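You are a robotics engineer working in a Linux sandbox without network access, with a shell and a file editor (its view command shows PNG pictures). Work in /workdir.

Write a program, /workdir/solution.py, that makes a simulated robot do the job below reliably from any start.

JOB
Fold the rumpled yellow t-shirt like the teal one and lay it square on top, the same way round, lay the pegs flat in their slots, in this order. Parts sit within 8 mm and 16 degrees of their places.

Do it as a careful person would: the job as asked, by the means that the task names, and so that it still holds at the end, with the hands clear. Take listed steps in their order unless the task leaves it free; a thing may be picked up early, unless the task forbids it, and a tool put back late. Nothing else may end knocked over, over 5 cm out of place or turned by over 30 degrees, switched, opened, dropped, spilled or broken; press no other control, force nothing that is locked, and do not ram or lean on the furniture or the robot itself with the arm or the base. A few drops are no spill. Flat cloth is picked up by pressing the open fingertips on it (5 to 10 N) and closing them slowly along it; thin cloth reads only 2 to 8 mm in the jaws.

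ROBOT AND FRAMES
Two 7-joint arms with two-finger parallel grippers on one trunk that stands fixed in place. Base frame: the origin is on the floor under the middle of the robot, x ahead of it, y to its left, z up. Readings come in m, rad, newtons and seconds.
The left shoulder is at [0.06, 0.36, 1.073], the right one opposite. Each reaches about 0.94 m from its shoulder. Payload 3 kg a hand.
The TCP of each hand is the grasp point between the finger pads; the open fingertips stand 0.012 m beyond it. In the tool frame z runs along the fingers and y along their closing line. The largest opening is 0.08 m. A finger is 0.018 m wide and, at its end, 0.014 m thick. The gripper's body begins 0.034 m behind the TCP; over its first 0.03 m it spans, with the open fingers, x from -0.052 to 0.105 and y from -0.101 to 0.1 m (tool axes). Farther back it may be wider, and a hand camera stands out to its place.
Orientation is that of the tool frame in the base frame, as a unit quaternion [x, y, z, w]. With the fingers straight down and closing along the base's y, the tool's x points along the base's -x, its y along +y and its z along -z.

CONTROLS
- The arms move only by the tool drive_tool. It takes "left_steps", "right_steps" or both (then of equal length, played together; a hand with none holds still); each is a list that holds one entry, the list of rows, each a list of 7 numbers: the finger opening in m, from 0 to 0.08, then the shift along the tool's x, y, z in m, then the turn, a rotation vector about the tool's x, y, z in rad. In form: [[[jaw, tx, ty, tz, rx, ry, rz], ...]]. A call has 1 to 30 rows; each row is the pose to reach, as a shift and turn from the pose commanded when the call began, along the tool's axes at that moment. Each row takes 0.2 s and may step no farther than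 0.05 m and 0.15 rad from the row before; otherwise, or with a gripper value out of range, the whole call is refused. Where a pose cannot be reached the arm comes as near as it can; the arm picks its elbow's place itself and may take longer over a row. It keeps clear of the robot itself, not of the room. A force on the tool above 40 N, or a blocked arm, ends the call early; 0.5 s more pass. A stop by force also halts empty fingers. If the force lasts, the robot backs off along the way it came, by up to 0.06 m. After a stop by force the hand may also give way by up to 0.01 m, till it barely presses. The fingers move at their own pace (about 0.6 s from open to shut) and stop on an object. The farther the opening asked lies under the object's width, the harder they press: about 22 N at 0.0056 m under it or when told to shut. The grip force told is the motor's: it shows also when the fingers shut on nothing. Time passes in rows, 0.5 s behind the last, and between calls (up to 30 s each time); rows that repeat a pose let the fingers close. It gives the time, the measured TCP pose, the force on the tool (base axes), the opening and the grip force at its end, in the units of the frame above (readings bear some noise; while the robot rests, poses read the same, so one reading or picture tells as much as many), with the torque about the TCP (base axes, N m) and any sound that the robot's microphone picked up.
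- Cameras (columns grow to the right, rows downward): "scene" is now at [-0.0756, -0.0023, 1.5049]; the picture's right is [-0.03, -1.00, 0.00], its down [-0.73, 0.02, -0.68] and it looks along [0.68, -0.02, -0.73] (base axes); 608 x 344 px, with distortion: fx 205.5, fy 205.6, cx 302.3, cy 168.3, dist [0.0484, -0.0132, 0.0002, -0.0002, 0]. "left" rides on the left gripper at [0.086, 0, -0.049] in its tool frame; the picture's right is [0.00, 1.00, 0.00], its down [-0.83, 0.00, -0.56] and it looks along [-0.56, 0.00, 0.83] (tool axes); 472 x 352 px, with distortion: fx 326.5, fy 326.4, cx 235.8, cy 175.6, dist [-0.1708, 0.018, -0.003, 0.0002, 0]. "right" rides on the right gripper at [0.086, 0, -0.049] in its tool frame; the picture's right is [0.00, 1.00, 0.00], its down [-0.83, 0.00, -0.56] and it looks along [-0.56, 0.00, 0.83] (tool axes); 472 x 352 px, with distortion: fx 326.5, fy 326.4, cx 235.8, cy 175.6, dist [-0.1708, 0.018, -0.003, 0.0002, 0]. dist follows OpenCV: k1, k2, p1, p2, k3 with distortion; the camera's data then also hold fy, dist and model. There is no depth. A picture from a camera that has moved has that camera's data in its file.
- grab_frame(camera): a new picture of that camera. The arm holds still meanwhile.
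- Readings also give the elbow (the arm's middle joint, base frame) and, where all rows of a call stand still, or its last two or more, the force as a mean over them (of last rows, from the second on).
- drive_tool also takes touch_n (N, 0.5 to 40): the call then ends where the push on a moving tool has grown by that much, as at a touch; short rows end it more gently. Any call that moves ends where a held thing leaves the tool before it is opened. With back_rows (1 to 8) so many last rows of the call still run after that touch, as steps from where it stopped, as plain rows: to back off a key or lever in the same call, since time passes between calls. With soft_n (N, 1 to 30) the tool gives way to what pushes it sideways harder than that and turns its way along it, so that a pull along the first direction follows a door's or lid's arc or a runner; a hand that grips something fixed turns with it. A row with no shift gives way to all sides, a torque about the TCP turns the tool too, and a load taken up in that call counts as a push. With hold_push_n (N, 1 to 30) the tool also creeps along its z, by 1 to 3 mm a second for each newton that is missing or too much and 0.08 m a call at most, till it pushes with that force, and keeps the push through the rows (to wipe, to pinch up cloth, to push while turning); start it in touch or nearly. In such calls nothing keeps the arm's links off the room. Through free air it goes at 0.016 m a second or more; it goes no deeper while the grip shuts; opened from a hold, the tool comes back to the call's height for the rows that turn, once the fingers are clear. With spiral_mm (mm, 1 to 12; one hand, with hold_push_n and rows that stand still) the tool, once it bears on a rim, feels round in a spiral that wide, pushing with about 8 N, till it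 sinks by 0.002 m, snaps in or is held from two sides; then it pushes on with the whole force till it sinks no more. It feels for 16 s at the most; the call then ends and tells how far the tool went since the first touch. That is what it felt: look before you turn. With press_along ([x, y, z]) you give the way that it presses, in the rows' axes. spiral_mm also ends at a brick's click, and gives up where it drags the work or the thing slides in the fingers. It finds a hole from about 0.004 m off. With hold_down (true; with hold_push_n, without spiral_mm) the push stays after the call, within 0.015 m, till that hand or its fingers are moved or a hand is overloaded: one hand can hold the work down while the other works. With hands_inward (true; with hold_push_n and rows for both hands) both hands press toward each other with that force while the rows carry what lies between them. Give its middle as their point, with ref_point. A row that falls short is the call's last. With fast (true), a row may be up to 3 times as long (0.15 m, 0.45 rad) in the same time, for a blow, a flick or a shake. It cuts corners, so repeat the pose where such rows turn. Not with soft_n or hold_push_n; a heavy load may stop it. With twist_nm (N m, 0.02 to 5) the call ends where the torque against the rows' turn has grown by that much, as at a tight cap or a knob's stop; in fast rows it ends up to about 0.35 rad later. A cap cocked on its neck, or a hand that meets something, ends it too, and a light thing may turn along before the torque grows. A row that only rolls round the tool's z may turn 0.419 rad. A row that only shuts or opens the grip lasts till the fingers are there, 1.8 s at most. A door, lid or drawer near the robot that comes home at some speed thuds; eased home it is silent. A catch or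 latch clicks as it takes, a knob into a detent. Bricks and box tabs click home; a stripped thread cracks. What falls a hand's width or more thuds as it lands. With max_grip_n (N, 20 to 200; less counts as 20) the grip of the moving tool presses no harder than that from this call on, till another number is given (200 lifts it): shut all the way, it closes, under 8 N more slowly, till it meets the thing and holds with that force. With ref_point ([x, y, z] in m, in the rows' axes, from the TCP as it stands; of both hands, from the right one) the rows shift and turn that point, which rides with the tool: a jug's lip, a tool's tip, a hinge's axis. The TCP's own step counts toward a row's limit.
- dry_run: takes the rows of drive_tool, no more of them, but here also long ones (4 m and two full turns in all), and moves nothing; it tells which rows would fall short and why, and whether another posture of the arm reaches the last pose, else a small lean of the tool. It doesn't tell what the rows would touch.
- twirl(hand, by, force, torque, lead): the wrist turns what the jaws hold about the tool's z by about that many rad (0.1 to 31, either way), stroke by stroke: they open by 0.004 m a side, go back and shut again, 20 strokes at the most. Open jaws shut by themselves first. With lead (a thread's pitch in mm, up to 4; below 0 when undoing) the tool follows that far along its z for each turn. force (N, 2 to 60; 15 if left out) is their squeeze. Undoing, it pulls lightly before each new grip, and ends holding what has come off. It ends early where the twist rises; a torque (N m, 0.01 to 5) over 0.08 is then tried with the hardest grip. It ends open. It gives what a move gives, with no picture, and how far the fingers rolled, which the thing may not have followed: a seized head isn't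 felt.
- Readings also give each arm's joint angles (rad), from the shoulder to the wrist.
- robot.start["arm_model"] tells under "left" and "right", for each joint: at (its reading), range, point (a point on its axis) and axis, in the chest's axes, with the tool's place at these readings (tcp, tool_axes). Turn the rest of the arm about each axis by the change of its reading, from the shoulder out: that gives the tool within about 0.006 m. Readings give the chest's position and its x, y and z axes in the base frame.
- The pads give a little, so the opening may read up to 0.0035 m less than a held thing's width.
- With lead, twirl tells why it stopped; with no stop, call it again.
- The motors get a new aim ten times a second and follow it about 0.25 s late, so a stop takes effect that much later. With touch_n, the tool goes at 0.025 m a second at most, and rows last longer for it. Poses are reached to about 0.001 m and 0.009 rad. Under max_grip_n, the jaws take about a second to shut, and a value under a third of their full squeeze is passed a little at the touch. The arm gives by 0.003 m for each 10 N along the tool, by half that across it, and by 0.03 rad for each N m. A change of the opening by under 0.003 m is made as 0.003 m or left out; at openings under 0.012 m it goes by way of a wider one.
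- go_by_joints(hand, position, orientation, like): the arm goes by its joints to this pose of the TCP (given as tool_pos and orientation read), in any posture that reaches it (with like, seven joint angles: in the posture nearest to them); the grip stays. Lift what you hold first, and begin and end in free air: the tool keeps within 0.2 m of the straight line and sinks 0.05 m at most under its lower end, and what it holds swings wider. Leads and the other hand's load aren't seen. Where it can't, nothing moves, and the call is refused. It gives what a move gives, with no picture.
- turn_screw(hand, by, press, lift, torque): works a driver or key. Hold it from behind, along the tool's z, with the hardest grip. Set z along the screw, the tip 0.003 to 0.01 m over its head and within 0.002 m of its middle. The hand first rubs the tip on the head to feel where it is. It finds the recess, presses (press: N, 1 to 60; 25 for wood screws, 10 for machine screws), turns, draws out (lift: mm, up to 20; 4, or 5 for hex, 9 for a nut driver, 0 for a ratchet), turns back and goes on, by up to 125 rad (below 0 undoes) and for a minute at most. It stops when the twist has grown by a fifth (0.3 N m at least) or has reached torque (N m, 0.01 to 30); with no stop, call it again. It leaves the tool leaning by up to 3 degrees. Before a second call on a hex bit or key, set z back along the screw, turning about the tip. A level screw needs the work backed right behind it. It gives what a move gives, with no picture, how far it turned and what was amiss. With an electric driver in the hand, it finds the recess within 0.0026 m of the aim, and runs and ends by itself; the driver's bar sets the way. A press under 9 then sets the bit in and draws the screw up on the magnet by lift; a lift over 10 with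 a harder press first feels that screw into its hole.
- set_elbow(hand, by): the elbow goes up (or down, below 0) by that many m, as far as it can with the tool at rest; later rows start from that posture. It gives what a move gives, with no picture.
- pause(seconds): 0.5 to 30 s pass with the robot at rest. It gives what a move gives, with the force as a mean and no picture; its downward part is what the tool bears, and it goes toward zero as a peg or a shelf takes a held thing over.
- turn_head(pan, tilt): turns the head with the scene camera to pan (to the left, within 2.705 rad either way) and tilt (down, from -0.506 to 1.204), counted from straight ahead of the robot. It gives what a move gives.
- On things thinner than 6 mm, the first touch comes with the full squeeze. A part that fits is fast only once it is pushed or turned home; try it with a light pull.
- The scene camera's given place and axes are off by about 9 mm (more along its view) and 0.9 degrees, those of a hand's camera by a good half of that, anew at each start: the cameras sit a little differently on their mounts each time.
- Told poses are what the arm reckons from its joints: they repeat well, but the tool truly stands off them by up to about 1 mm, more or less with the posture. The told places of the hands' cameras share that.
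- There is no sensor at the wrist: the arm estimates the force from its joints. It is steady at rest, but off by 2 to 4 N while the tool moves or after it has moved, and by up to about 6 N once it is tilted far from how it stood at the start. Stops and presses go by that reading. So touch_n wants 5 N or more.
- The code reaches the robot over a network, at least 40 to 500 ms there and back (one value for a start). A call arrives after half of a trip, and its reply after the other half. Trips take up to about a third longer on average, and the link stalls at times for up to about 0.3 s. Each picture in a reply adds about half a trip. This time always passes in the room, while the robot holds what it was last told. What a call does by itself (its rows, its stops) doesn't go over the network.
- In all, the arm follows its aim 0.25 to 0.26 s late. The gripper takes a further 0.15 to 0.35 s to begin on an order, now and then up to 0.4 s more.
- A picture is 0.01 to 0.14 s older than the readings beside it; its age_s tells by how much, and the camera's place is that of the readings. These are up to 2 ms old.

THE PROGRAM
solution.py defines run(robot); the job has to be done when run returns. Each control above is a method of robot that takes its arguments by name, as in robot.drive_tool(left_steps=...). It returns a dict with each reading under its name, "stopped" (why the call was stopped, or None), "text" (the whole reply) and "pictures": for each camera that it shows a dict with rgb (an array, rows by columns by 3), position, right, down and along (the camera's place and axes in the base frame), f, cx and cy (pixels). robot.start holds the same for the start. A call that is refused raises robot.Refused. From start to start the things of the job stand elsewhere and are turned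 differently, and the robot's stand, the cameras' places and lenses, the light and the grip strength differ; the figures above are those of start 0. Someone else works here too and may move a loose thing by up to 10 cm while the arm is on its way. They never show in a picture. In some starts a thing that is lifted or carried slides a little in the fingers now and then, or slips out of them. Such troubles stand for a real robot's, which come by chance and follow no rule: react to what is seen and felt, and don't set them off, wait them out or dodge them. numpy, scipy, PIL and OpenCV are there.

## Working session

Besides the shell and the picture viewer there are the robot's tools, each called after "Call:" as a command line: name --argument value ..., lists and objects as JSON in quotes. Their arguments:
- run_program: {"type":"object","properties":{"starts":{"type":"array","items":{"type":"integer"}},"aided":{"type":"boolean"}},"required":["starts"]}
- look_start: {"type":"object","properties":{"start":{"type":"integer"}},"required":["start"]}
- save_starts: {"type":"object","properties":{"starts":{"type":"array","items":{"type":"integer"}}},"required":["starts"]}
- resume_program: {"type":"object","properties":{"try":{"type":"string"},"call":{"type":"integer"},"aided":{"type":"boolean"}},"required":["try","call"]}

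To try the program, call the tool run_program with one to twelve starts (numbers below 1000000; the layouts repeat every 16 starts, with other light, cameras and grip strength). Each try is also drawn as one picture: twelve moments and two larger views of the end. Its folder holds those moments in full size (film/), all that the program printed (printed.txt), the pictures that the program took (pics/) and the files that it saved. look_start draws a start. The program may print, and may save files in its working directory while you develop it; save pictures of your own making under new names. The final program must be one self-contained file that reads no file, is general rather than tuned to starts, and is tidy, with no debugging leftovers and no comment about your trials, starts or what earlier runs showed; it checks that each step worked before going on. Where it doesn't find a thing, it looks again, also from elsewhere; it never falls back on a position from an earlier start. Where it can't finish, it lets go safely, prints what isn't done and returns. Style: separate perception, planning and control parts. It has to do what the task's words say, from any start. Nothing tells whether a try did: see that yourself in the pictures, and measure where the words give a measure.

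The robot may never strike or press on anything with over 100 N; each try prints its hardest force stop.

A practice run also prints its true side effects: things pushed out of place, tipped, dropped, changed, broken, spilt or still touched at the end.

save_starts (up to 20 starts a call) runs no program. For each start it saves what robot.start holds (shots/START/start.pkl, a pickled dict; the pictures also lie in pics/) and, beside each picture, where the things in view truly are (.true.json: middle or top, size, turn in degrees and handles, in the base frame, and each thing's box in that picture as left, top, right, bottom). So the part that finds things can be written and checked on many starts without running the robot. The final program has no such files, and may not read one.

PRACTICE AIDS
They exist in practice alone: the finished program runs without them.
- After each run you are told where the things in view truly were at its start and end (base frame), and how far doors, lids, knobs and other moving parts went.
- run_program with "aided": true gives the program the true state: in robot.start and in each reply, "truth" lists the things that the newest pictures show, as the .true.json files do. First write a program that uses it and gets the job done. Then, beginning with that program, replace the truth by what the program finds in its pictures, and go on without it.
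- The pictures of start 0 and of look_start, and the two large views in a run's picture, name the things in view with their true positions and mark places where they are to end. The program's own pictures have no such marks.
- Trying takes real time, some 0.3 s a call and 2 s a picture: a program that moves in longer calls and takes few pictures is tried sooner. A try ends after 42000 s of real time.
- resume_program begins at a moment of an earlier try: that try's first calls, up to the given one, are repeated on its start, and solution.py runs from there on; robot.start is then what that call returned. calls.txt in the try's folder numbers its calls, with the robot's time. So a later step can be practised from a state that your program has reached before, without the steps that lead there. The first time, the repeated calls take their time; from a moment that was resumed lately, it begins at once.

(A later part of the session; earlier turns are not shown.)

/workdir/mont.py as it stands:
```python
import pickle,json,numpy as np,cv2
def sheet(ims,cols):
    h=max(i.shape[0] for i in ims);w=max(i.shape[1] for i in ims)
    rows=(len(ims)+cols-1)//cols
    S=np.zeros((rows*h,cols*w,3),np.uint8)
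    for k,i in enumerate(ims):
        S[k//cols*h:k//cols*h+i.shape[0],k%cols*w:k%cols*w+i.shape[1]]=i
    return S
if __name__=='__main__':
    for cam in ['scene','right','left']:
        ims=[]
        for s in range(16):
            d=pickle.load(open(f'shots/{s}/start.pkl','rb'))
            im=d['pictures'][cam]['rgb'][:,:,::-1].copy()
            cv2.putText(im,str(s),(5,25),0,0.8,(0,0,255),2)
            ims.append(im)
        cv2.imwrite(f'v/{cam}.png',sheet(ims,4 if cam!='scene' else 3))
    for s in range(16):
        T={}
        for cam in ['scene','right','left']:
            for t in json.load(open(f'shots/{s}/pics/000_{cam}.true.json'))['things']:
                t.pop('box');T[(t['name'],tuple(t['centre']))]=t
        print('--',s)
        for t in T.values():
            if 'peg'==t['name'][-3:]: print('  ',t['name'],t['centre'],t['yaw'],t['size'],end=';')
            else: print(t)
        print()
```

View /workdir/v/scene.png

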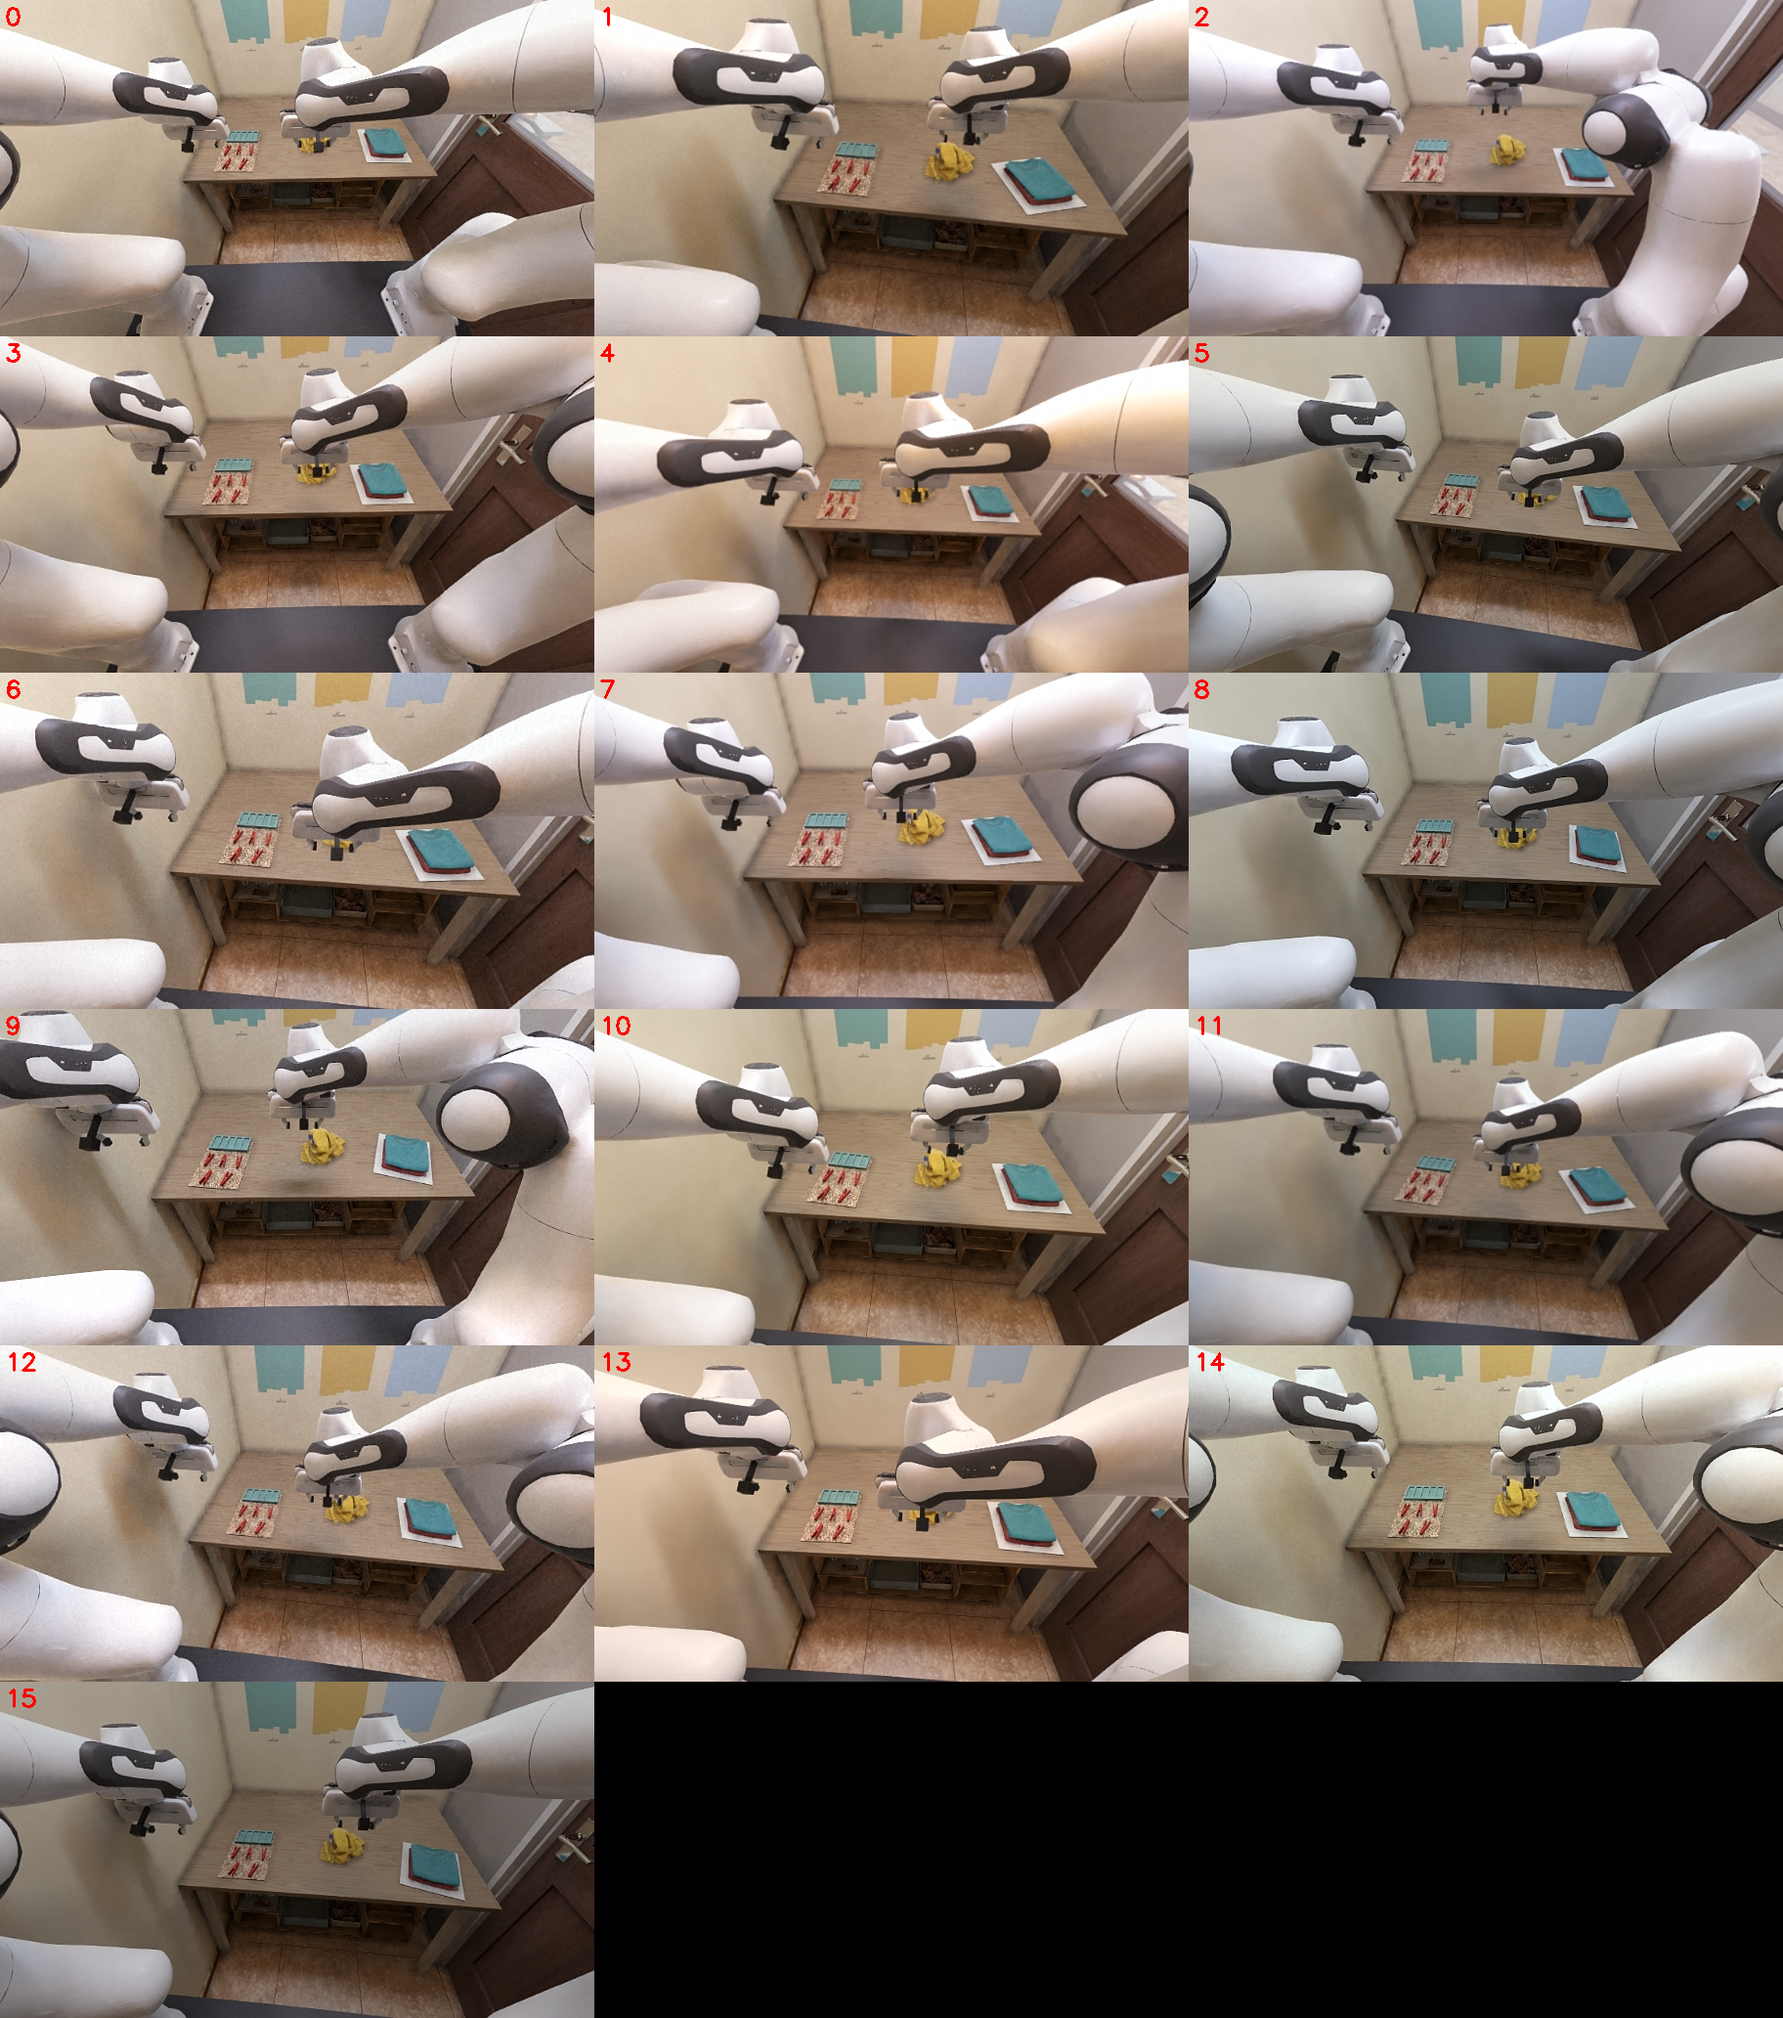

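View /workdir/v/right.png

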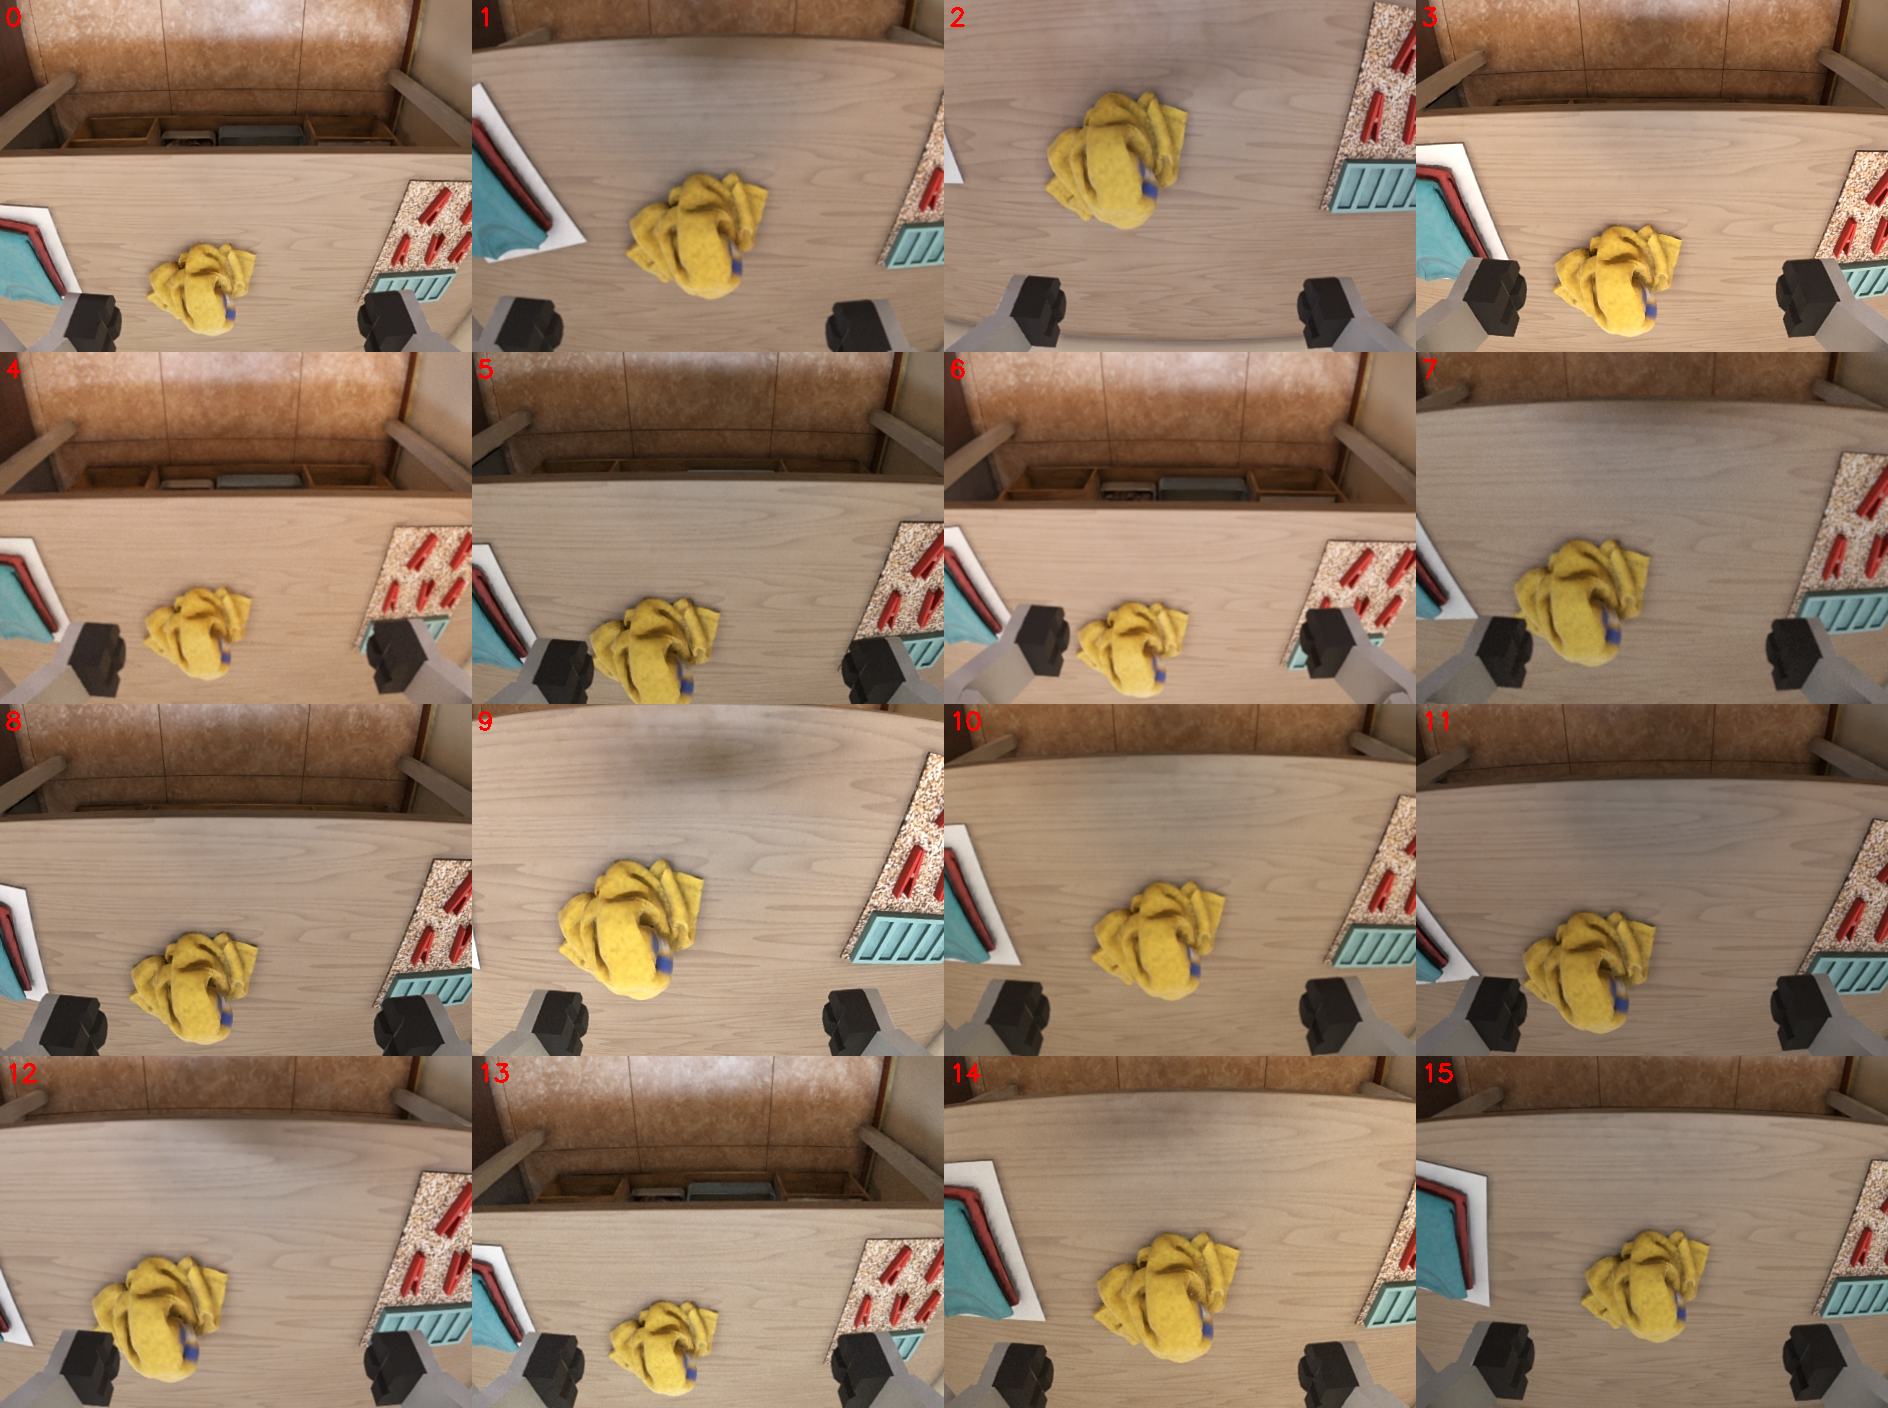

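```bash
cd /workdir; cat > tr.py <<'E'
import json
for s in range(16):
    T={}
    for cam in ['scene','right','left']:
        for t in json.load(open(f'shots/{s}/pics/000_{cam}.true.json'))['things']:
            t.pop('box',0);T[(t['name'],tuple(t['centre']))]=t
    print('--',s)
    for t in T.values():
        if 'peg'==t['name'][-3:]: print(' ',t['centre'][:2],t['yaw'],end=';')
        elif 'shirt' in t['name']: print(t['name'],t['centre'],t['own_corners'],t['neck'])
        else: print(t['name'],t['centre'],t['yaw'],t['size'])
    print()
E
python3 tr.py; python3 - <<'E'
import pickle
for s in range(16):
    d=pickle.load(open(f'/workdir/shots/{s}/start.pkl','rb'))
    print(s,d['left_tool_pos'],d['right_tool_pos'],d['chest position'],[(round(p['f']),p['rgb'].shape[:2]) for p in d['pictures'].values()],d['pictures']['scene']['position'])
E
```

```text
-- 0
yellow t-shirt [0.821, -0.126, 0.772] [[0.742, -0.13, 0.741], [0.814, -0.122, 0.741], [0.87, -0.224, 0.741], [0.766, -0.049, 0.741]] [0.905, -0.148, 0.745]
peg holder [0.862, 0.3, 0.753] -92.0 [0.176, 0.094, 0.015]
  [0.747, 0.37] -8.0;  [0.745, 0.304] -178.0;  [0.742, 0.238] 3.0;  [0.643, 0.348] 167.0;  [0.64, 0.268] -16.0;cork mat [0.757, 0.304, 0.743] -92.0 [0.2, 0.32, 0.006]

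-- 1
yellow t-shirt [0.821, -0.126, 0.772] [[0.742, -0.13, 0.741], [0.814, -0.122, 0.741], [0.87, -0.225, 0.741], [0.766, -0.049, 0.741]] [0.905, -0.149, 0.745]
peg holder [0.864, 0.285, 0.753] -90.0 [0.176, 0.094, 0.015]
  [0.748, 0.352] -6.0;  [0.747, 0.286] -176.0;  [0.747, 0.22] 5.0;  [0.645, 0.327] 169.0;  [0.644, 0.247] -14.0;
-- 2
yellow t-shirt [0.821, -0.126, 0.772] [[0.742, -0.13, 0.741], [0.814, -0.122, 0.741], [0.87, -0.224, 0.741], [0.766, -0.049, 0.741]] [0.905, -0.148, 0.745]
peg holder [0.863, 0.295, 0.753] -90.0 [0.176, 0.094, 0.015]
  [0.746, 0.361] -6.0;  [0.746, 0.295] -176.0;  [0.746, 0.229] 5.0;  [0.643, 0.335] 169.0;  [0.643, 0.255] -14.0;cork mat [0.758, 0.295, 0.743] -90.0 [0.2, 0.32, 0.006]

-- 3
yellow t-shirt [0.821, -0.126, 0.772] [[0.742, -0.13, 0.741], [0.814, -0.122, 0.741], [0.87, -0.225, 0.741], [0.766, -0.049, 0.741]] [0.905, -0.149, 0.745]
peg holder [0.863, 0.295, 0.753] -90.0 [0.176, 0.094, 0.015]
  [0.746, 0.361] -6.0;  [0.746, 0.295] -176.0;  [0.746, 0.229] 5.0;  [0.643, 0.335] 169.0;  [0.643, 0.255] -14.0;cork mat [0.758, 0.295, 0.743] -90.0 [0.2, 0.32, 0.006]

-- 4
yellow t-shirt [0.821, -0.126, 0.772] [[0.742, -0.13, 0.741], [0.814, -0.122, 0.741], [0.87, -0.225, 0.741], [0.766, -0.049, 0.741]] [0.905, -0.149, 0.745]
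peg holder [0.863, 0.295, 0.753] -90.0 [0.176, 0.094, 0.015]
  [0.746, 0.361] -6.0;  [0.746, 0.295] -176.0;  [0.746, 0.229] 5.0;  [0.643, 0.335] 169.0;  [0.643, 0.255] -14.0;
-- 5
yellow t-shirt [0.821, -0.126, 0.772] [[0.742, -0.13, 0.741], [0.814, -0.122, 0.741], [0.87, -0.224, 0.741], [0.766, -0.049, 0.741]] [0.905, -0.148, 0.745]
peg holder [0.863, 0.29, 0.753] -90.0 [0.176, 0.094, 0.015]
  [0.746, 0.356] -6.0;  [0.746, 0.29] -176.0;  [0.746, 0.224] 5.0;  [0.643, 0.33] 169.0;  [0.643, 0.25] -14.0;
-- 6
yellow t-shirt [0.821, -0.126, 0.772] [[0.742, -0.13, 0.741], [0.814, -0.122, 0.741], [0.87, -0.224, 0.741], [0.766, -0.049, 0.741]] [0.905, -0.148, 0.745]
peg holder [0.861, 0.264, 0.753] -92.0 [0.176, 0.094, 0.015]
  [0.746, 0.333] -8.0;  [0.745, 0.267] -178.0;  [0.743, 0.201] 3.0;  [0.643, 0.31] 167.0;  [0.64, 0.23] -16.0;
-- 7
yellow t-shirt [0.821, -0.126, 0.772] [[0.742, -0.13, 0.741], [0.814, -0.122, 0.741], [0.87, -0.225, 0.741], [0.766, -0.049, 0.741]] [0.905, -0.149, 0.745]
peg holder [0.863, 0.295, 0.753] -90.0 [0.176, 0.094, 0.015]
  [0.746, 0.361] -6.0;  [0.746, 0.295] -176.0;  [0.746, 0.229] 5.0;  [0.643, 0.335] 169.0;  [0.643, 0.255] -14.0;cork mat [0.758, 0.295, 0.743] -90.0 [0.2, 0.32, 0.006]

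-- 8
yellow t-shirt [0.821, -0.126, 0.772] [[0.742, -0.13, 0.741], [0.814, -0.122, 0.741], [0.87, -0.224, 0.741], [0.766, -0.049, 0.741]] [0.905, -0.148, 0.745]
peg holder [0.863, 0.295, 0.753] -90.0 [0.176, 0.094, 0.015]
  [0.746, 0.361] -6.0;  [0.746, 0.295] -176.0;  [0.746, 0.229] 5.0;  [0.643, 0.335] 169.0;  [0.643, 0.255] -14.0;
-- 9
yellow t-shirt [0.821, -0.126, 0.772] [[0.742, -0.13, 0.741], [0.814, -0.122, 0.741], [0.87, -0.224, 0.741], [0.766, -0.049, 0.741]] [0.905, -0.148, 0.745]
peg holder [0.857, 0.293, 0.753] -96.0 [0.176, 0.094, 0.015]
  [0.748, 0.371] -12.0;  [0.74, 0.305] 178.0;  [0.733, 0.239] -1.0;  [0.642, 0.356] 163.0;  [0.634, 0.276] -20.0;
-- 10
yellow t-shirt [0.821, -0.126, 0.772] [[0.742, -0.13, 0.741], [0.814, -0.122, 0.741], [0.87, -0.224, 0.741], [0.766, -0.049, 0.741]] [0.905, -0.148, 0.745]
peg holder [0.861, 0.27, 0.753] -95.0 [0.176, 0.094, 0.015]
  [0.751, 0.347] -11.0;  [0.745, 0.281] 179.0;  [0.739, 0.215] 0.0;  [0.646, 0.331] 164.0;  [0.638, 0.251] -19.0;cork mat [0.757, 0.28, 0.743] -95.0 [0.2, 0.32, 0.006]

-- 11
yellow t-shirt [0.821, -0.126, 0.772] [[0.742, -0.13, 0.741], [0.814, -0.122, 0.741], [0.87, -0.225, 0.741], [0.766, -0.049, 0.741]] [0.905, -0.149, 0.745]
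peg holder [0.863, 0.304, 0.753] -96.0 [0.176, 0.094, 0.015]
  [0.754, 0.382] -12.0;  [0.747, 0.317] 178.0;  [0.739, 0.251] -1.0;  [0.649, 0.368] 163.0;  [0.64, 0.289] -20.0;cork mat [0.759, 0.316, 0.743] -96.0 [0.2, 0.32, 0.006]

-- 12
yellow t-shirt [0.821, -0.126, 0.772] [[0.742, -0.13, 0.741], [0.814, -0.122, 0.741], [0.87, -0.225, 0.741], [0.766, -0.049, 0.741]] [0.905, -0.149, 0.745]
peg holder [0.863, 0.295, 0.753] -90.0 [0.176, 0.094, 0.015]
  [0.746, 0.361] -6.0;  [0.746, 0.295] -176.0;  [0.746, 0.229] 5.0;  [0.643, 0.335] 169.0;  [0.643, 0.255] -14.0;cork mat [0.758, 0.295, 0.743] -90.0 [0.2, 0.32, 0.006]

-- 13
yellow t-shirt [0.821, -0.126, 0.772] [[0.742, -0.13, 0.741], [0.814, -0.122, 0.741], [0.87, -0.224, 0.741], [0.766, -0.049, 0.741]] [0.905, -0.148, 0.745]
peg holder [0.863, 0.295, 0.753] -90.0 [0.176, 0.094, 0.015]
  [0.746, 0.361] -6.0;  [0.746, 0.295] -176.0;  [0.746, 0.229] 5.0;  [0.643, 0.335] 169.0;  [0.643, 0.255] -14.0;cork mat [0.758, 0.295, 0.743] -90.0 [0.2, 0.32, 0.006]

-- 14
yellow t-shirt [0.821, -0.126, 0.772] [[0.742, -0.13, 0.741], [0.814, -0.122, 0.741], [0.87, -0.225, 0.741], [0.766, -0.049, 0.741]] [0.905, -0.149, 0.745]
peg holder [0.863, 0.295, 0.753] -90.0 [0.176, 0.094, 0.015]
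  [0.746, 0.361] -6.0;  [0.746, 0.295] -176.0;  [0.746, 0.229] 5.0;  [0.643, 0.335] 169.0;  [0.643, 0.255] -14.0;cork mat [0.758, 0.295, 0.743] -90.0 [0.2, 0.32, 0.006]

-- 15
yellow t-shirt [0.821, -0.126, 0.772] [[0.742, -0.13, 0.741], [0.814, -0.122, 0.741], [0.87, -0.225, 0.741], [0.766, -0.049, 0.741]] [0.905, -0.149, 0.745]
peg holder [0.863, 0.295, 0.753] -90.0 [0.176, 0.094, 0.015]
  [0.746, 0.361] -6.0;  [0.746, 0.295] -176.0;  [0.746, 0.229] 5.0;  [0.643, 0.335] 169.0;  [0.643, 0.255] -14.0;
0 [0.4788, 0.3245, 1.0293] [0.4058, -0.062, 1.0881] [-0.0002, 0.0, 1.0731] [(206, (344, 608)), (326, (352, 472)), (326, (352, 472))] [-0.0756 -0.0023  1.5049]
1 [0.4579, 0.3085, 1.0936] [0.564, -0.1114, 1.065] [0.0, 0.0, 1.0729] [(272, (344, 608)), (326, (352, 472)), (326, (352, 472))] [-0.0703  0.0119  1.5152]
2 [0.4997, 0.3647, 1.0699] [0.6669, -0.0357, 1.09] [0.0, -0.0002, 1.073] [(216, (344, 608)), (326, (352, 472)), (326, (352, 472))] [-0.0722  0.003   1.5105]
3 [0.5228, 0.3736, 1.0158] [0.4805, -0.069, 1.0355] [0.0001, -0.0, 1.073] [(235, (344, 608)), (326, (352, 472)), (326, (352, 472))] [-7.4500e-02 -7.0000e-04  1.5066e+00]
4 [0.4007, 0.3391, 1.0739] [0.4075, -0.052, 1.097] [-0.0, -0.0, 1.0731] [(207, (344, 608)), (326, (352, 472)), (326, (352, 472))] [-0.0714  0.0029  1.512 ]
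5 [0.4363, 0.4112, 1.0895] [0.483, -0.0401, 1.0106] [0.0, -0.0002, 1.073] [(222, (344, 608)), (326, (352, 472)), (326, (352, 472))] [-0.0727  0.0139  1.5114]
6 [0.4466, 0.4225, 1.0843] [0.4082, -0.0376, 1.05] [-0.0001, -0.0002, 1.073] [(275, (344, 608)), (326, (352, 472)), (326, (352, 472))] [-0.071   0.0099  1.5136]
7 [0.5275, 0.4, 1.0198] [0.5592, -0.0228, 1.0254] [-0.0, 0.0, 1.0729] [(271, (344, 608)), (326, (352, 472)), (326, (352, 472))] [-0.0713  0.0016  1.5121]
8 [0.4402, 0.4032, 1.0871] [0.4818, -0.0592, 1.0433] [0.0, -0.0, 1.073] [(236, (344, 608)), (326, (352, 472)), (326, (352, 472))] [-0.0705  0.0037  1.5137]
9 [0.4575, 0.4341, 1.0885] [0.6137, -0.0256, 1.0295] [-0.0001, -0.0001, 1.073] [(259, (344, 608)), (326, (352, 472)), (326, (352, 472))] [-7.3800e-02 -8.0000e-04  1.5077e+00]
10 [0.4771, 0.3228, 1.0285] [0.5416, -0.0962, 1.0721] [0.0002, -0.0001, 1.0729] [(265, (344, 608)), (326, (352, 472)), (326, (352, 472))] [-0.0709  0.0067  1.5132]
11 [0.5042, 0.3797, 1.0901] [0.5303, -0.0309, 1.0241] [0.0002, 0.0002, 1.0729] [(240, (344, 608)), (326, (352, 472)), (326, (352, 472))] [-0.0701  0.0069  1.5146]
12 [0.5261, 0.42, 1.0857] [0.5439, -0.0148, 1.0193] [-0.0001, -0.0002, 1.073] [(245, (344, 608)), (326, (352, 472)), (326, (352, 472))] [-0.0711  0.0105  1.5135]
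13 [0.483, 0.352, 1.094] [0.4088, -0.0393, 1.0781] [0.0, -0.0001, 1.0729] [(264, (344, 608)), (326, (352, 472)), (326, (352, 472))] [-0.0706  0.0053  1.5137]
14 [0.5646, 0.3867, 1.0716] [0.5724, -0.1076, 1.043] [-0.0001, -0.0, 1.0731] [(261, (344, 608)), (326, (352, 472)), (326, (352, 472))] [-0.0719  0.0017  1.511 ]
15 [0.4837, 0.4404, 1.0761] [0.5279, -0.114, 1.1] [0.0002, -0.0, 1.0729] [(253, (344, 608)), (326, (352, 472)), (326, (352, 472))] [-0.0701  0.0088  1.5151]
```

```bash
cd /workdir; cat > solution.py <<'E'
import os, sys, time, pickle
import numpy as np, cv2
from scipy.spatial.transform import Rotation as Rot, Slerp

DOWN = np.diag([-1.0, 1.0, -1.0])
def tool_rot(yaw=0.0, lean=0.0, lean_dir=0.0):
    """fingers down, turned by yaw about the vertical, tips leaning by lean toward lean_dir (deg)"""
    a = np.radians(lean_dir)
    axis = np.array([np.sin(a), -np.cos(a), 0.0])
    return Rot.from_rotvec(axis*np.radians(lean)).as_matrix() @ Rot.from_euler('z', yaw, degrees=True).as_matrix() @ DOWN

class Bot:
    def __init__(s, robot):
        s.r = robot; s.last = dict(robot.start); s.jaw = {h: robot.start[h+'_opening'] for h in ('left','right')}; s.n=0
        s.jaw = {h: min(0.08,v) for h,v in s.jaw.items()}
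    def upd(s, rep):
        s.last.update(rep); return rep
    def pose(s, h):
        return np.array(s.last[h+'_tool_pos']), Rot.from_quat(s.last[h+'_orientation']).as_matrix()
    def move(s, step=0.045, turn=0.13, **goals):
        kw = {k: goals.pop(k) for k in list(goals) if k not in ('left','right')}
        n = 1
        for h,(p,R) in goals.items():
            p0,R0 = s.pose(h)
            n = max(n, int(np.ceil(np.linalg.norm(np.array(p)-p0)/step)), int(np.ceil(Rot.from_matrix(R0.T@R).magnitude()/turn)))
        args = {}
        for h,(p,R) in goals.items():
            p0,R0 = s.pose(h)
            d = R0.T@(np.array(p)-p0); w = Rot.from_matrix(R0.T@R).as_rotvec()
            args[h+'_steps'] = [[[s.jaw[h], *(d*k/n), *(w*k/n)] for k in range(1,n+1)]]
        t=time.time()
        rep = s.upd(s.r.drive_tool(**args, **kw))
        print('move', n, 'rows', round(time.time()-t,1), 's', rep['stopped'], {h:np.round(s.pose(h)[0]-goals[h][0],4) for h in goals}, list(rep['pictures']))
        return rep
    def grab(s, cam, name):
        t=time.time()
        rep = s.r.grab_frame(camera=cam)
        print('grab', round(time.time()-t,1), list(rep))
        pickle.dump(rep, open(f'{name}.pkl','wb'))
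        return rep

def run(robot):
    print(os.getcwd(), os.listdir('.'), __file__ if '__file__' in globals() else None, os.path.exists('/workdir/mont.py'))
    b = Bot(robot)
    print(robot.start.get('truth'))
    r=b.move(right=([0.62,-0.50,1.12], tool_rot(0,-25)), left=([0.62,0.30,1.0], tool_rot(0,-20)))
    print(r['text'])
    b.grab('right','pile'); b.grab('left','pegs'); b.grab('scene','sc')
    b.move(right=([0.68,-0.52,0.95], tool_rot(0,-15)), left=([0.78,0.30,0.87], tool_rot(0,0)))
    b.grab('right','pile2'); b.grab('left','pegs2')
    b.move(right=([0.70,-0.13,1.0], tool_rot(0,-10)), left=([0.66,0.30,0.87], tool_rot(0,-20)))
    r=b.grab('right','shirt'); b.grab('left','pegs3')
    print(r['text'], r.get('truth'))
E
```

```text
(no output)
```

Call:
run_program --starts '[1]' --aided true

```text
start 1: the program ran to its end; ended at 11 s after 10 calls; force stops 0; side effects: none; picture: runs/003_start1/film.png
truly, at the start (base frame, m): yellow t-shirt middle [0.821, -0.126, 0.772], its own corners (two of the hem, then the upper outer ends) [[0.742, -0.13, 0.741], [0.814, -0.122, 0.741], [0.87, -0.225, 0.741], [0.766, -0.049, 0.741]], the middle of its top edge [0.905, -0.149, 0.745], 21% lying open; peg holder middle [0.864, 0.285, 0.753], turned -90.0 degrees; red peg middle [0.748, 0.352, 0.754], turned -6.0 degrees; red peg middle [0.747, 0.286, 0.754], turned -176.0 degrees; red peg middle [0.747, 0.22, 0.754], turned 5.0 degrees; red peg middle [0.645, 0.327, 0.754], turned 169.0 degrees; red peg middle [0.644, 0.247, 0.754], turned -14.0 degrees
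truly, at the end (base frame, m): yellow t-shirt middle [0.821, -0.126, 0.772], its own corners (two of the hem, then the upper outer ends) [[0.742, -0.13, 0.741], [0.814, -0.122, 0.741], [0.87, -0.225, 0.741], [0.766, -0.049, 0.741]], the middle of its top edge [0.905, -0.149, 0.745], 21% lying open; peg holder middle [0.864, 0.285, 0.753], turned -90.0 degrees; red peg middle [0.748, 0.352, 0.754], turned -6.0 degrees; red peg middle [0.747, 0.286, 0.754], turned -176.0 degrees; red peg middle [0.747, 0.22, 0.754], turned 5.0 degrees; red peg middle [0.645, 0.327, 0.754], turned 169.0 degrees; red peg middle [0.644, 0.247, 0.754], turned -14.0 degrees; cork mat middle [0.759, 0.286, 0.743], turned -90.0 degrees; folded teal t-shirt middle [0.757, -0.46, 0.777], turned -71.0 degrees; folded red t-shirt middle [0.754, -0.455, 0.756], turned -74.0 degrees; white laundry board middle [0.753, -0.458, 0.743], turned -72.0 degrees
, 1.0, -0.0003], [-0.0005, 0.0003, 1.0]]
head pan, tilt: [0.127, 0.707]
grab 2.2 ['stopped', 'text', 'taken', 'truth', 'pictures']
grab 1.9 ['stopped', 'text', 'taken', 'truth', 'pictures']
grab 1.9 ['stopped', 'text', 'taken', 'truth', 'pictures']
move 5 rows 4.3 s None {'right': array([ 0.0007, -0.0013, -0.0012]), 'left': array([ 0.    , -0.0004, -0.0016])} []
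grab 1.5 ['stopped', 'text', 'taken', 'truth', 'pictures']
grab 1.8 ['stopped', 'text', 'taken', 'truth', 'pictures']
move 9 rows 7.5 s None {'right': array([ 0.    , -0.0016,  0.0018]), 'left': array([-0.0002, -0.0007,  0.0009])} []
grab 2.0 ['stopped', 'text', 'taken', 'truth', 'pictures']
grab 1.8 ['stopped', 'text', 'taken', 'truth', 'pictures']
taken [{'name': 'yellow t-shirt', 'centre': [0.821, -0.126, 0.772], 'corners': [[0.868, -0.244, 0.748], [0.92, -0.17, 0.742], [0.75, -0.027, 0.743], [0.72, -0.075, 0.744]], 'top_z': 0.851, 'own_corners': [[0.742, -0.13, 0.741], [0.814, -0.122, 0.741], [0.87, -0.225, 0.741], [0.766, -0.049, 0.741]], 'lies_open': 0.21, 'neck': [0.905, -0.149, 0.745]}, {'name': 'peg holder', 'centre': [0.864, 0.285, 0.753], 'size': [0.176, 0.094, 0.015], 'yaw': -90.0, 'tilt': 0, 'foot_top_z': [0.746, 0.761]}, {'name': 'red peg', 'centre': [0.748, 0.352, 0.754], 'size': [0.074, 0.021, 0.016], 'yaw': -6.0, 'tilt': 0, 'foot_top_z': [0.746, 0.762]}, {'name': 'red peg', 'centre': [0.747, 0.286, 0.754], 'size': [0.074, 0.021, 0.016], 'yaw': -176.0, 'tilt': 0, 'foot_top_z': [0.746, 0.762]}, {'name': 'red peg', 'centre': [0.747, 0.22, 0.754], 'size': [0.074, 0.021, 0.016], 'yaw': 5.0, 'tilt': 0, 'foot_top_z': [0.746, 0.762]}, {'name': 'red peg', 'centre': [0.645, 0.327, 0.754], 'size': [0.074, 0.021, 0.016], 'yaw': 169.0, 'tilt': 0, 'foot_top_z': [0.746, 0.762]}, {'name': 'red peg', 'centre': [0.644, 0.247, 0.754], 'size': [0.074, 0.021, 0.016], 'yaw': -14.0, 'tilt': 0, 'foot_top_z': [0.746, 0.762]}, {'name': 'cork mat', 'centre': [0.759, 0.286, 0.743], 'size': [0.2, 0.32, 0.006], 'yaw': -90.0, 'tilt': 0, 'foot_top_z': [0.74, 0.746]}, {'name': 'folded teal t-shirt', 'centre': [0.757, -0.46, 0.777], 'size': [0.189, 0.229, 0.021], 'yaw': -71.0, 'tilt': 0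, 'foot_top_z': [0.767, 0.788]}, {'name': 'folded red t-shirt', 'centre': [0.754, -0.455, 0.756], 'size': [0.189, 0.229, 0.021], 'yaw': -74.0, 'tilt': 0, 'foot_top_z': [0.744, 0.768]}, {'name': 'white laundry board', 'centre': [0.753, -0.458, 0.743], 'size': [0.23, 0.28, 0.006], 'yaw': -72.0, 'tilt': 0, 'foot_top_z': [0.74, 0.746]}]
```

```bash
cd /workdir; ls -R runs/003_start1; head -c 3000 runs/003_start1/printed.txt; cat runs/003_start1/calls.txt; python3 - <<'E'
import glob,cv2,sys
sys.path.insert(0,'/workdir')
from mont import sheet
fs=sorted(glob.glob('/workdir/runs/003_start1/pics/*.png'))
print(fs)
ims=[cv2.resize(cv2.imread(f),None,fx=1.4,fy=1.4,interpolation=cv2.INTER_CUBIC) for f in fs if 'scene' not in f and '000' not in f]
cv2.imwrite('/workdir/v/a.png',sheet(ims,3))
E
```

```text
runs/003_start1:
calls.txt
film
film.png
pegs.pkl
pegs2.pkl
pegs3.pkl
pics
pile.pkl
pile2.pkl
printed.txt
sc.pkl
shirt.pkl
solution.py

runs/003_start1/film:
00_0s.png
01_0s.png
02_4s.png
03_4s.png
04_4s.png
05_4s.png
06_10s.png
07_10s.png
08_10s.png
09_10s.png
10_11s.png
11_11s.png

runs/003_start1/pics:
000_left.json
000_left.png
000_right.json
000_right.png
000_scene.json
000_scene.png
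002_right.json
002_right.png
003_left.json
003_left.png
004_scene.json
004_scene.png
006_right.json
006_right.png
007_left.json
007_left.png
010_right.json
010_right.png
011_left.json
011_left.png
/workdir/runs/003_start1 ['.link', 'solution.py', 'printed.txt', 'pics'] solution.py True
[{'name': 'yellow t-shirt', 'centre': [0.821, -0.126, 0.772], 'corners': [[0.868, -0.244, 0.748], [0.92, -0.17, 0.742], [0.75, -0.027, 0.743], [0.72, -0.075, 0.744]], 'top_z': 0.851, 'own_corners': [[0.742, -0.13, 0.741], [0.814, -0.122, 0.741], [0.87, -0.225, 0.741], [0.766, -0.049, 0.741]], 'lies_open': 0.21, 'neck': [0.905, -0.149, 0.745]}, {'name': 'peg holder', 'centre': [0.864, 0.285, 0.753], 'size': [0.176, 0.094, 0.015], 'yaw': -90.0, 'tilt': 0, 'foot_top_z': [0.746, 0.761]}, {'name': 'red peg', 'centre': [0.748, 0.352, 0.754], 'size': [0.074, 0.021, 0.016], 'yaw': -6.0, 'tilt': 0, 'foot_top_z': [0.746, 0.762]}, {'name': 'red peg', 'centre': [0.747, 0.286, 0.754], 'size': [0.074, 0.021, 0.016], 'yaw': -176.0, 'tilt': 0, 'foot_top_z': [0.746, 0.762]}, {'name': 'red peg', 'centre': [0.747, 0.22, 0.754], 'size': [0.074, 0.021, 0.016], 'yaw': 5.0, 'tilt': 0, 'foot_top_z': [0.746, 0.762]}, {'name': 'red peg', 'centre': [0.645, 0.327, 0.754], 'size': [0.074, 0.021, 0.016], 'yaw': 169.0, 'tilt': 0, 'foot_top_z': [0.746, 0.762]}, {'name': 'red peg', 'centre': [0.644, 0.247, 0.754], 'size': [0.074, 0.021, 0.016], 'yaw': -14.0, 'tilt': 0, 'foot_top_z': [0.746, 0.762]}]
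move 9 rows 5.3 s None {'right': array([-0.0011,  0.0005,  0.0013]), 'left': array([-0.0004,  0.0011,  0.0009])} []
time_s: 2.5
left_tool_pos: [0.6196, 0.3011, 1.0009]
left_orientation: [0.001, 0.985, -0.001, -0.172]
left_wrist_force: [0.2, 0.8, -0.3]
left_torque: [0.14, -0.01, -0.04]
left_opening: 0.0801
left_grip_force: 0.1
left_joint angles: [0.047, 0.318, 0.052, 1.782, 0.019, 1.388, 0.091]
left_elbow: [0.2369, 0.347, 1.347]
right_tool_pos: [0.6189, -0.4995, 1.1213]
right_orientation: [-0.001, 0.976, 0.001, -0.216]
right_wrist_force: [-0.2, 1.9, 0.7]
right_torque: [-0.14, -0.17, 0.12]
right_opening: 0.0801
right_grip_force: 0.1
right_joint angles: [-0.03, 0.37, -0.227, 1.407, -0.026, 1.798, -0.262]
right_elbow: [0.2479, -0.384, 1.339]
left joints allow a turn about the tool's z of: [3.84, -2.094]
right joints allow a turn about the tool's z of: [2.443, -3.491]
chest position: [-0.0004, 0.0003, 1.0729]
chest axes: [[1.0, -0.0001, 0.0005], [0.0001, 1.0, -0.0003], [-0.0005, 0.0003, 1.0]]
head pan, tilt: [0.127, 0.707]
grab 2.2 ['stopped', 'text', 'taken', 'truth', 'pictures']
grab 1.9 ['stopped', 'text', 'taken', 'truth', 'pictures']
grab 1.9 ['stopped', 'text', 'taken', 'truth', 'pictures']
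move 5 rows 4.3 s None {'right': array([ 0.0007, -0.0013, -0.0012]), 'left': array([ 0.    , -0.0004, -0.0016])} []
grab 1.5 ['stopped', 'text', 'taken', 'truth', 'pictures']
grab 1.8 ['stopped', 'text', 'taken', 'truth', 'pictures']
move 9 rows 7.5 s None {'right': array([ 0.    , -0.0016,  0.0018]), 'left': array([-0.0002, -0.0007,  0.0009])} []
grab 2.0 ['stopped', 'text', 'taken', 'truth', 'pictures']
grab 1.8 ['stopped', 'text', 'taken', 'truth', 'pictures']
taken [{'name': 'yellow t-shirt', 'centre': [1 2.5 s drive_tool
2 2.8 s grab_frame
3 3.4 s grab_frame
4 3.8 s grab_frame
5 6.0 s drive_tool
6 6.2 s grab_frame
7 6.7 s grab_frame
8 10.4 s drive_tool
9 10.7 s grab_frame
10 11.1 s grab_frame
['/workdir/runs/003_start1/pics/000_left.png', '/workdir/runs/003_start1/pics/000_right.png', '/workdir/runs/003_start1/pics/000_scene.png', '/workdir/runs/003_start1/pics/002_right.png', '/workdir/runs/003_start1/pics/003_left.png', '/workdir/runs/003_start1/pics/004_scene.png', '/workdir/runs/003_start1/pics/006_right.png', '/workdir/runs/003_start1/pics/007_left.png', '/workdir/runs/003_start1/pics/010_right.png', '/workdir/runs/003_start1/pics/011_left.png']
```

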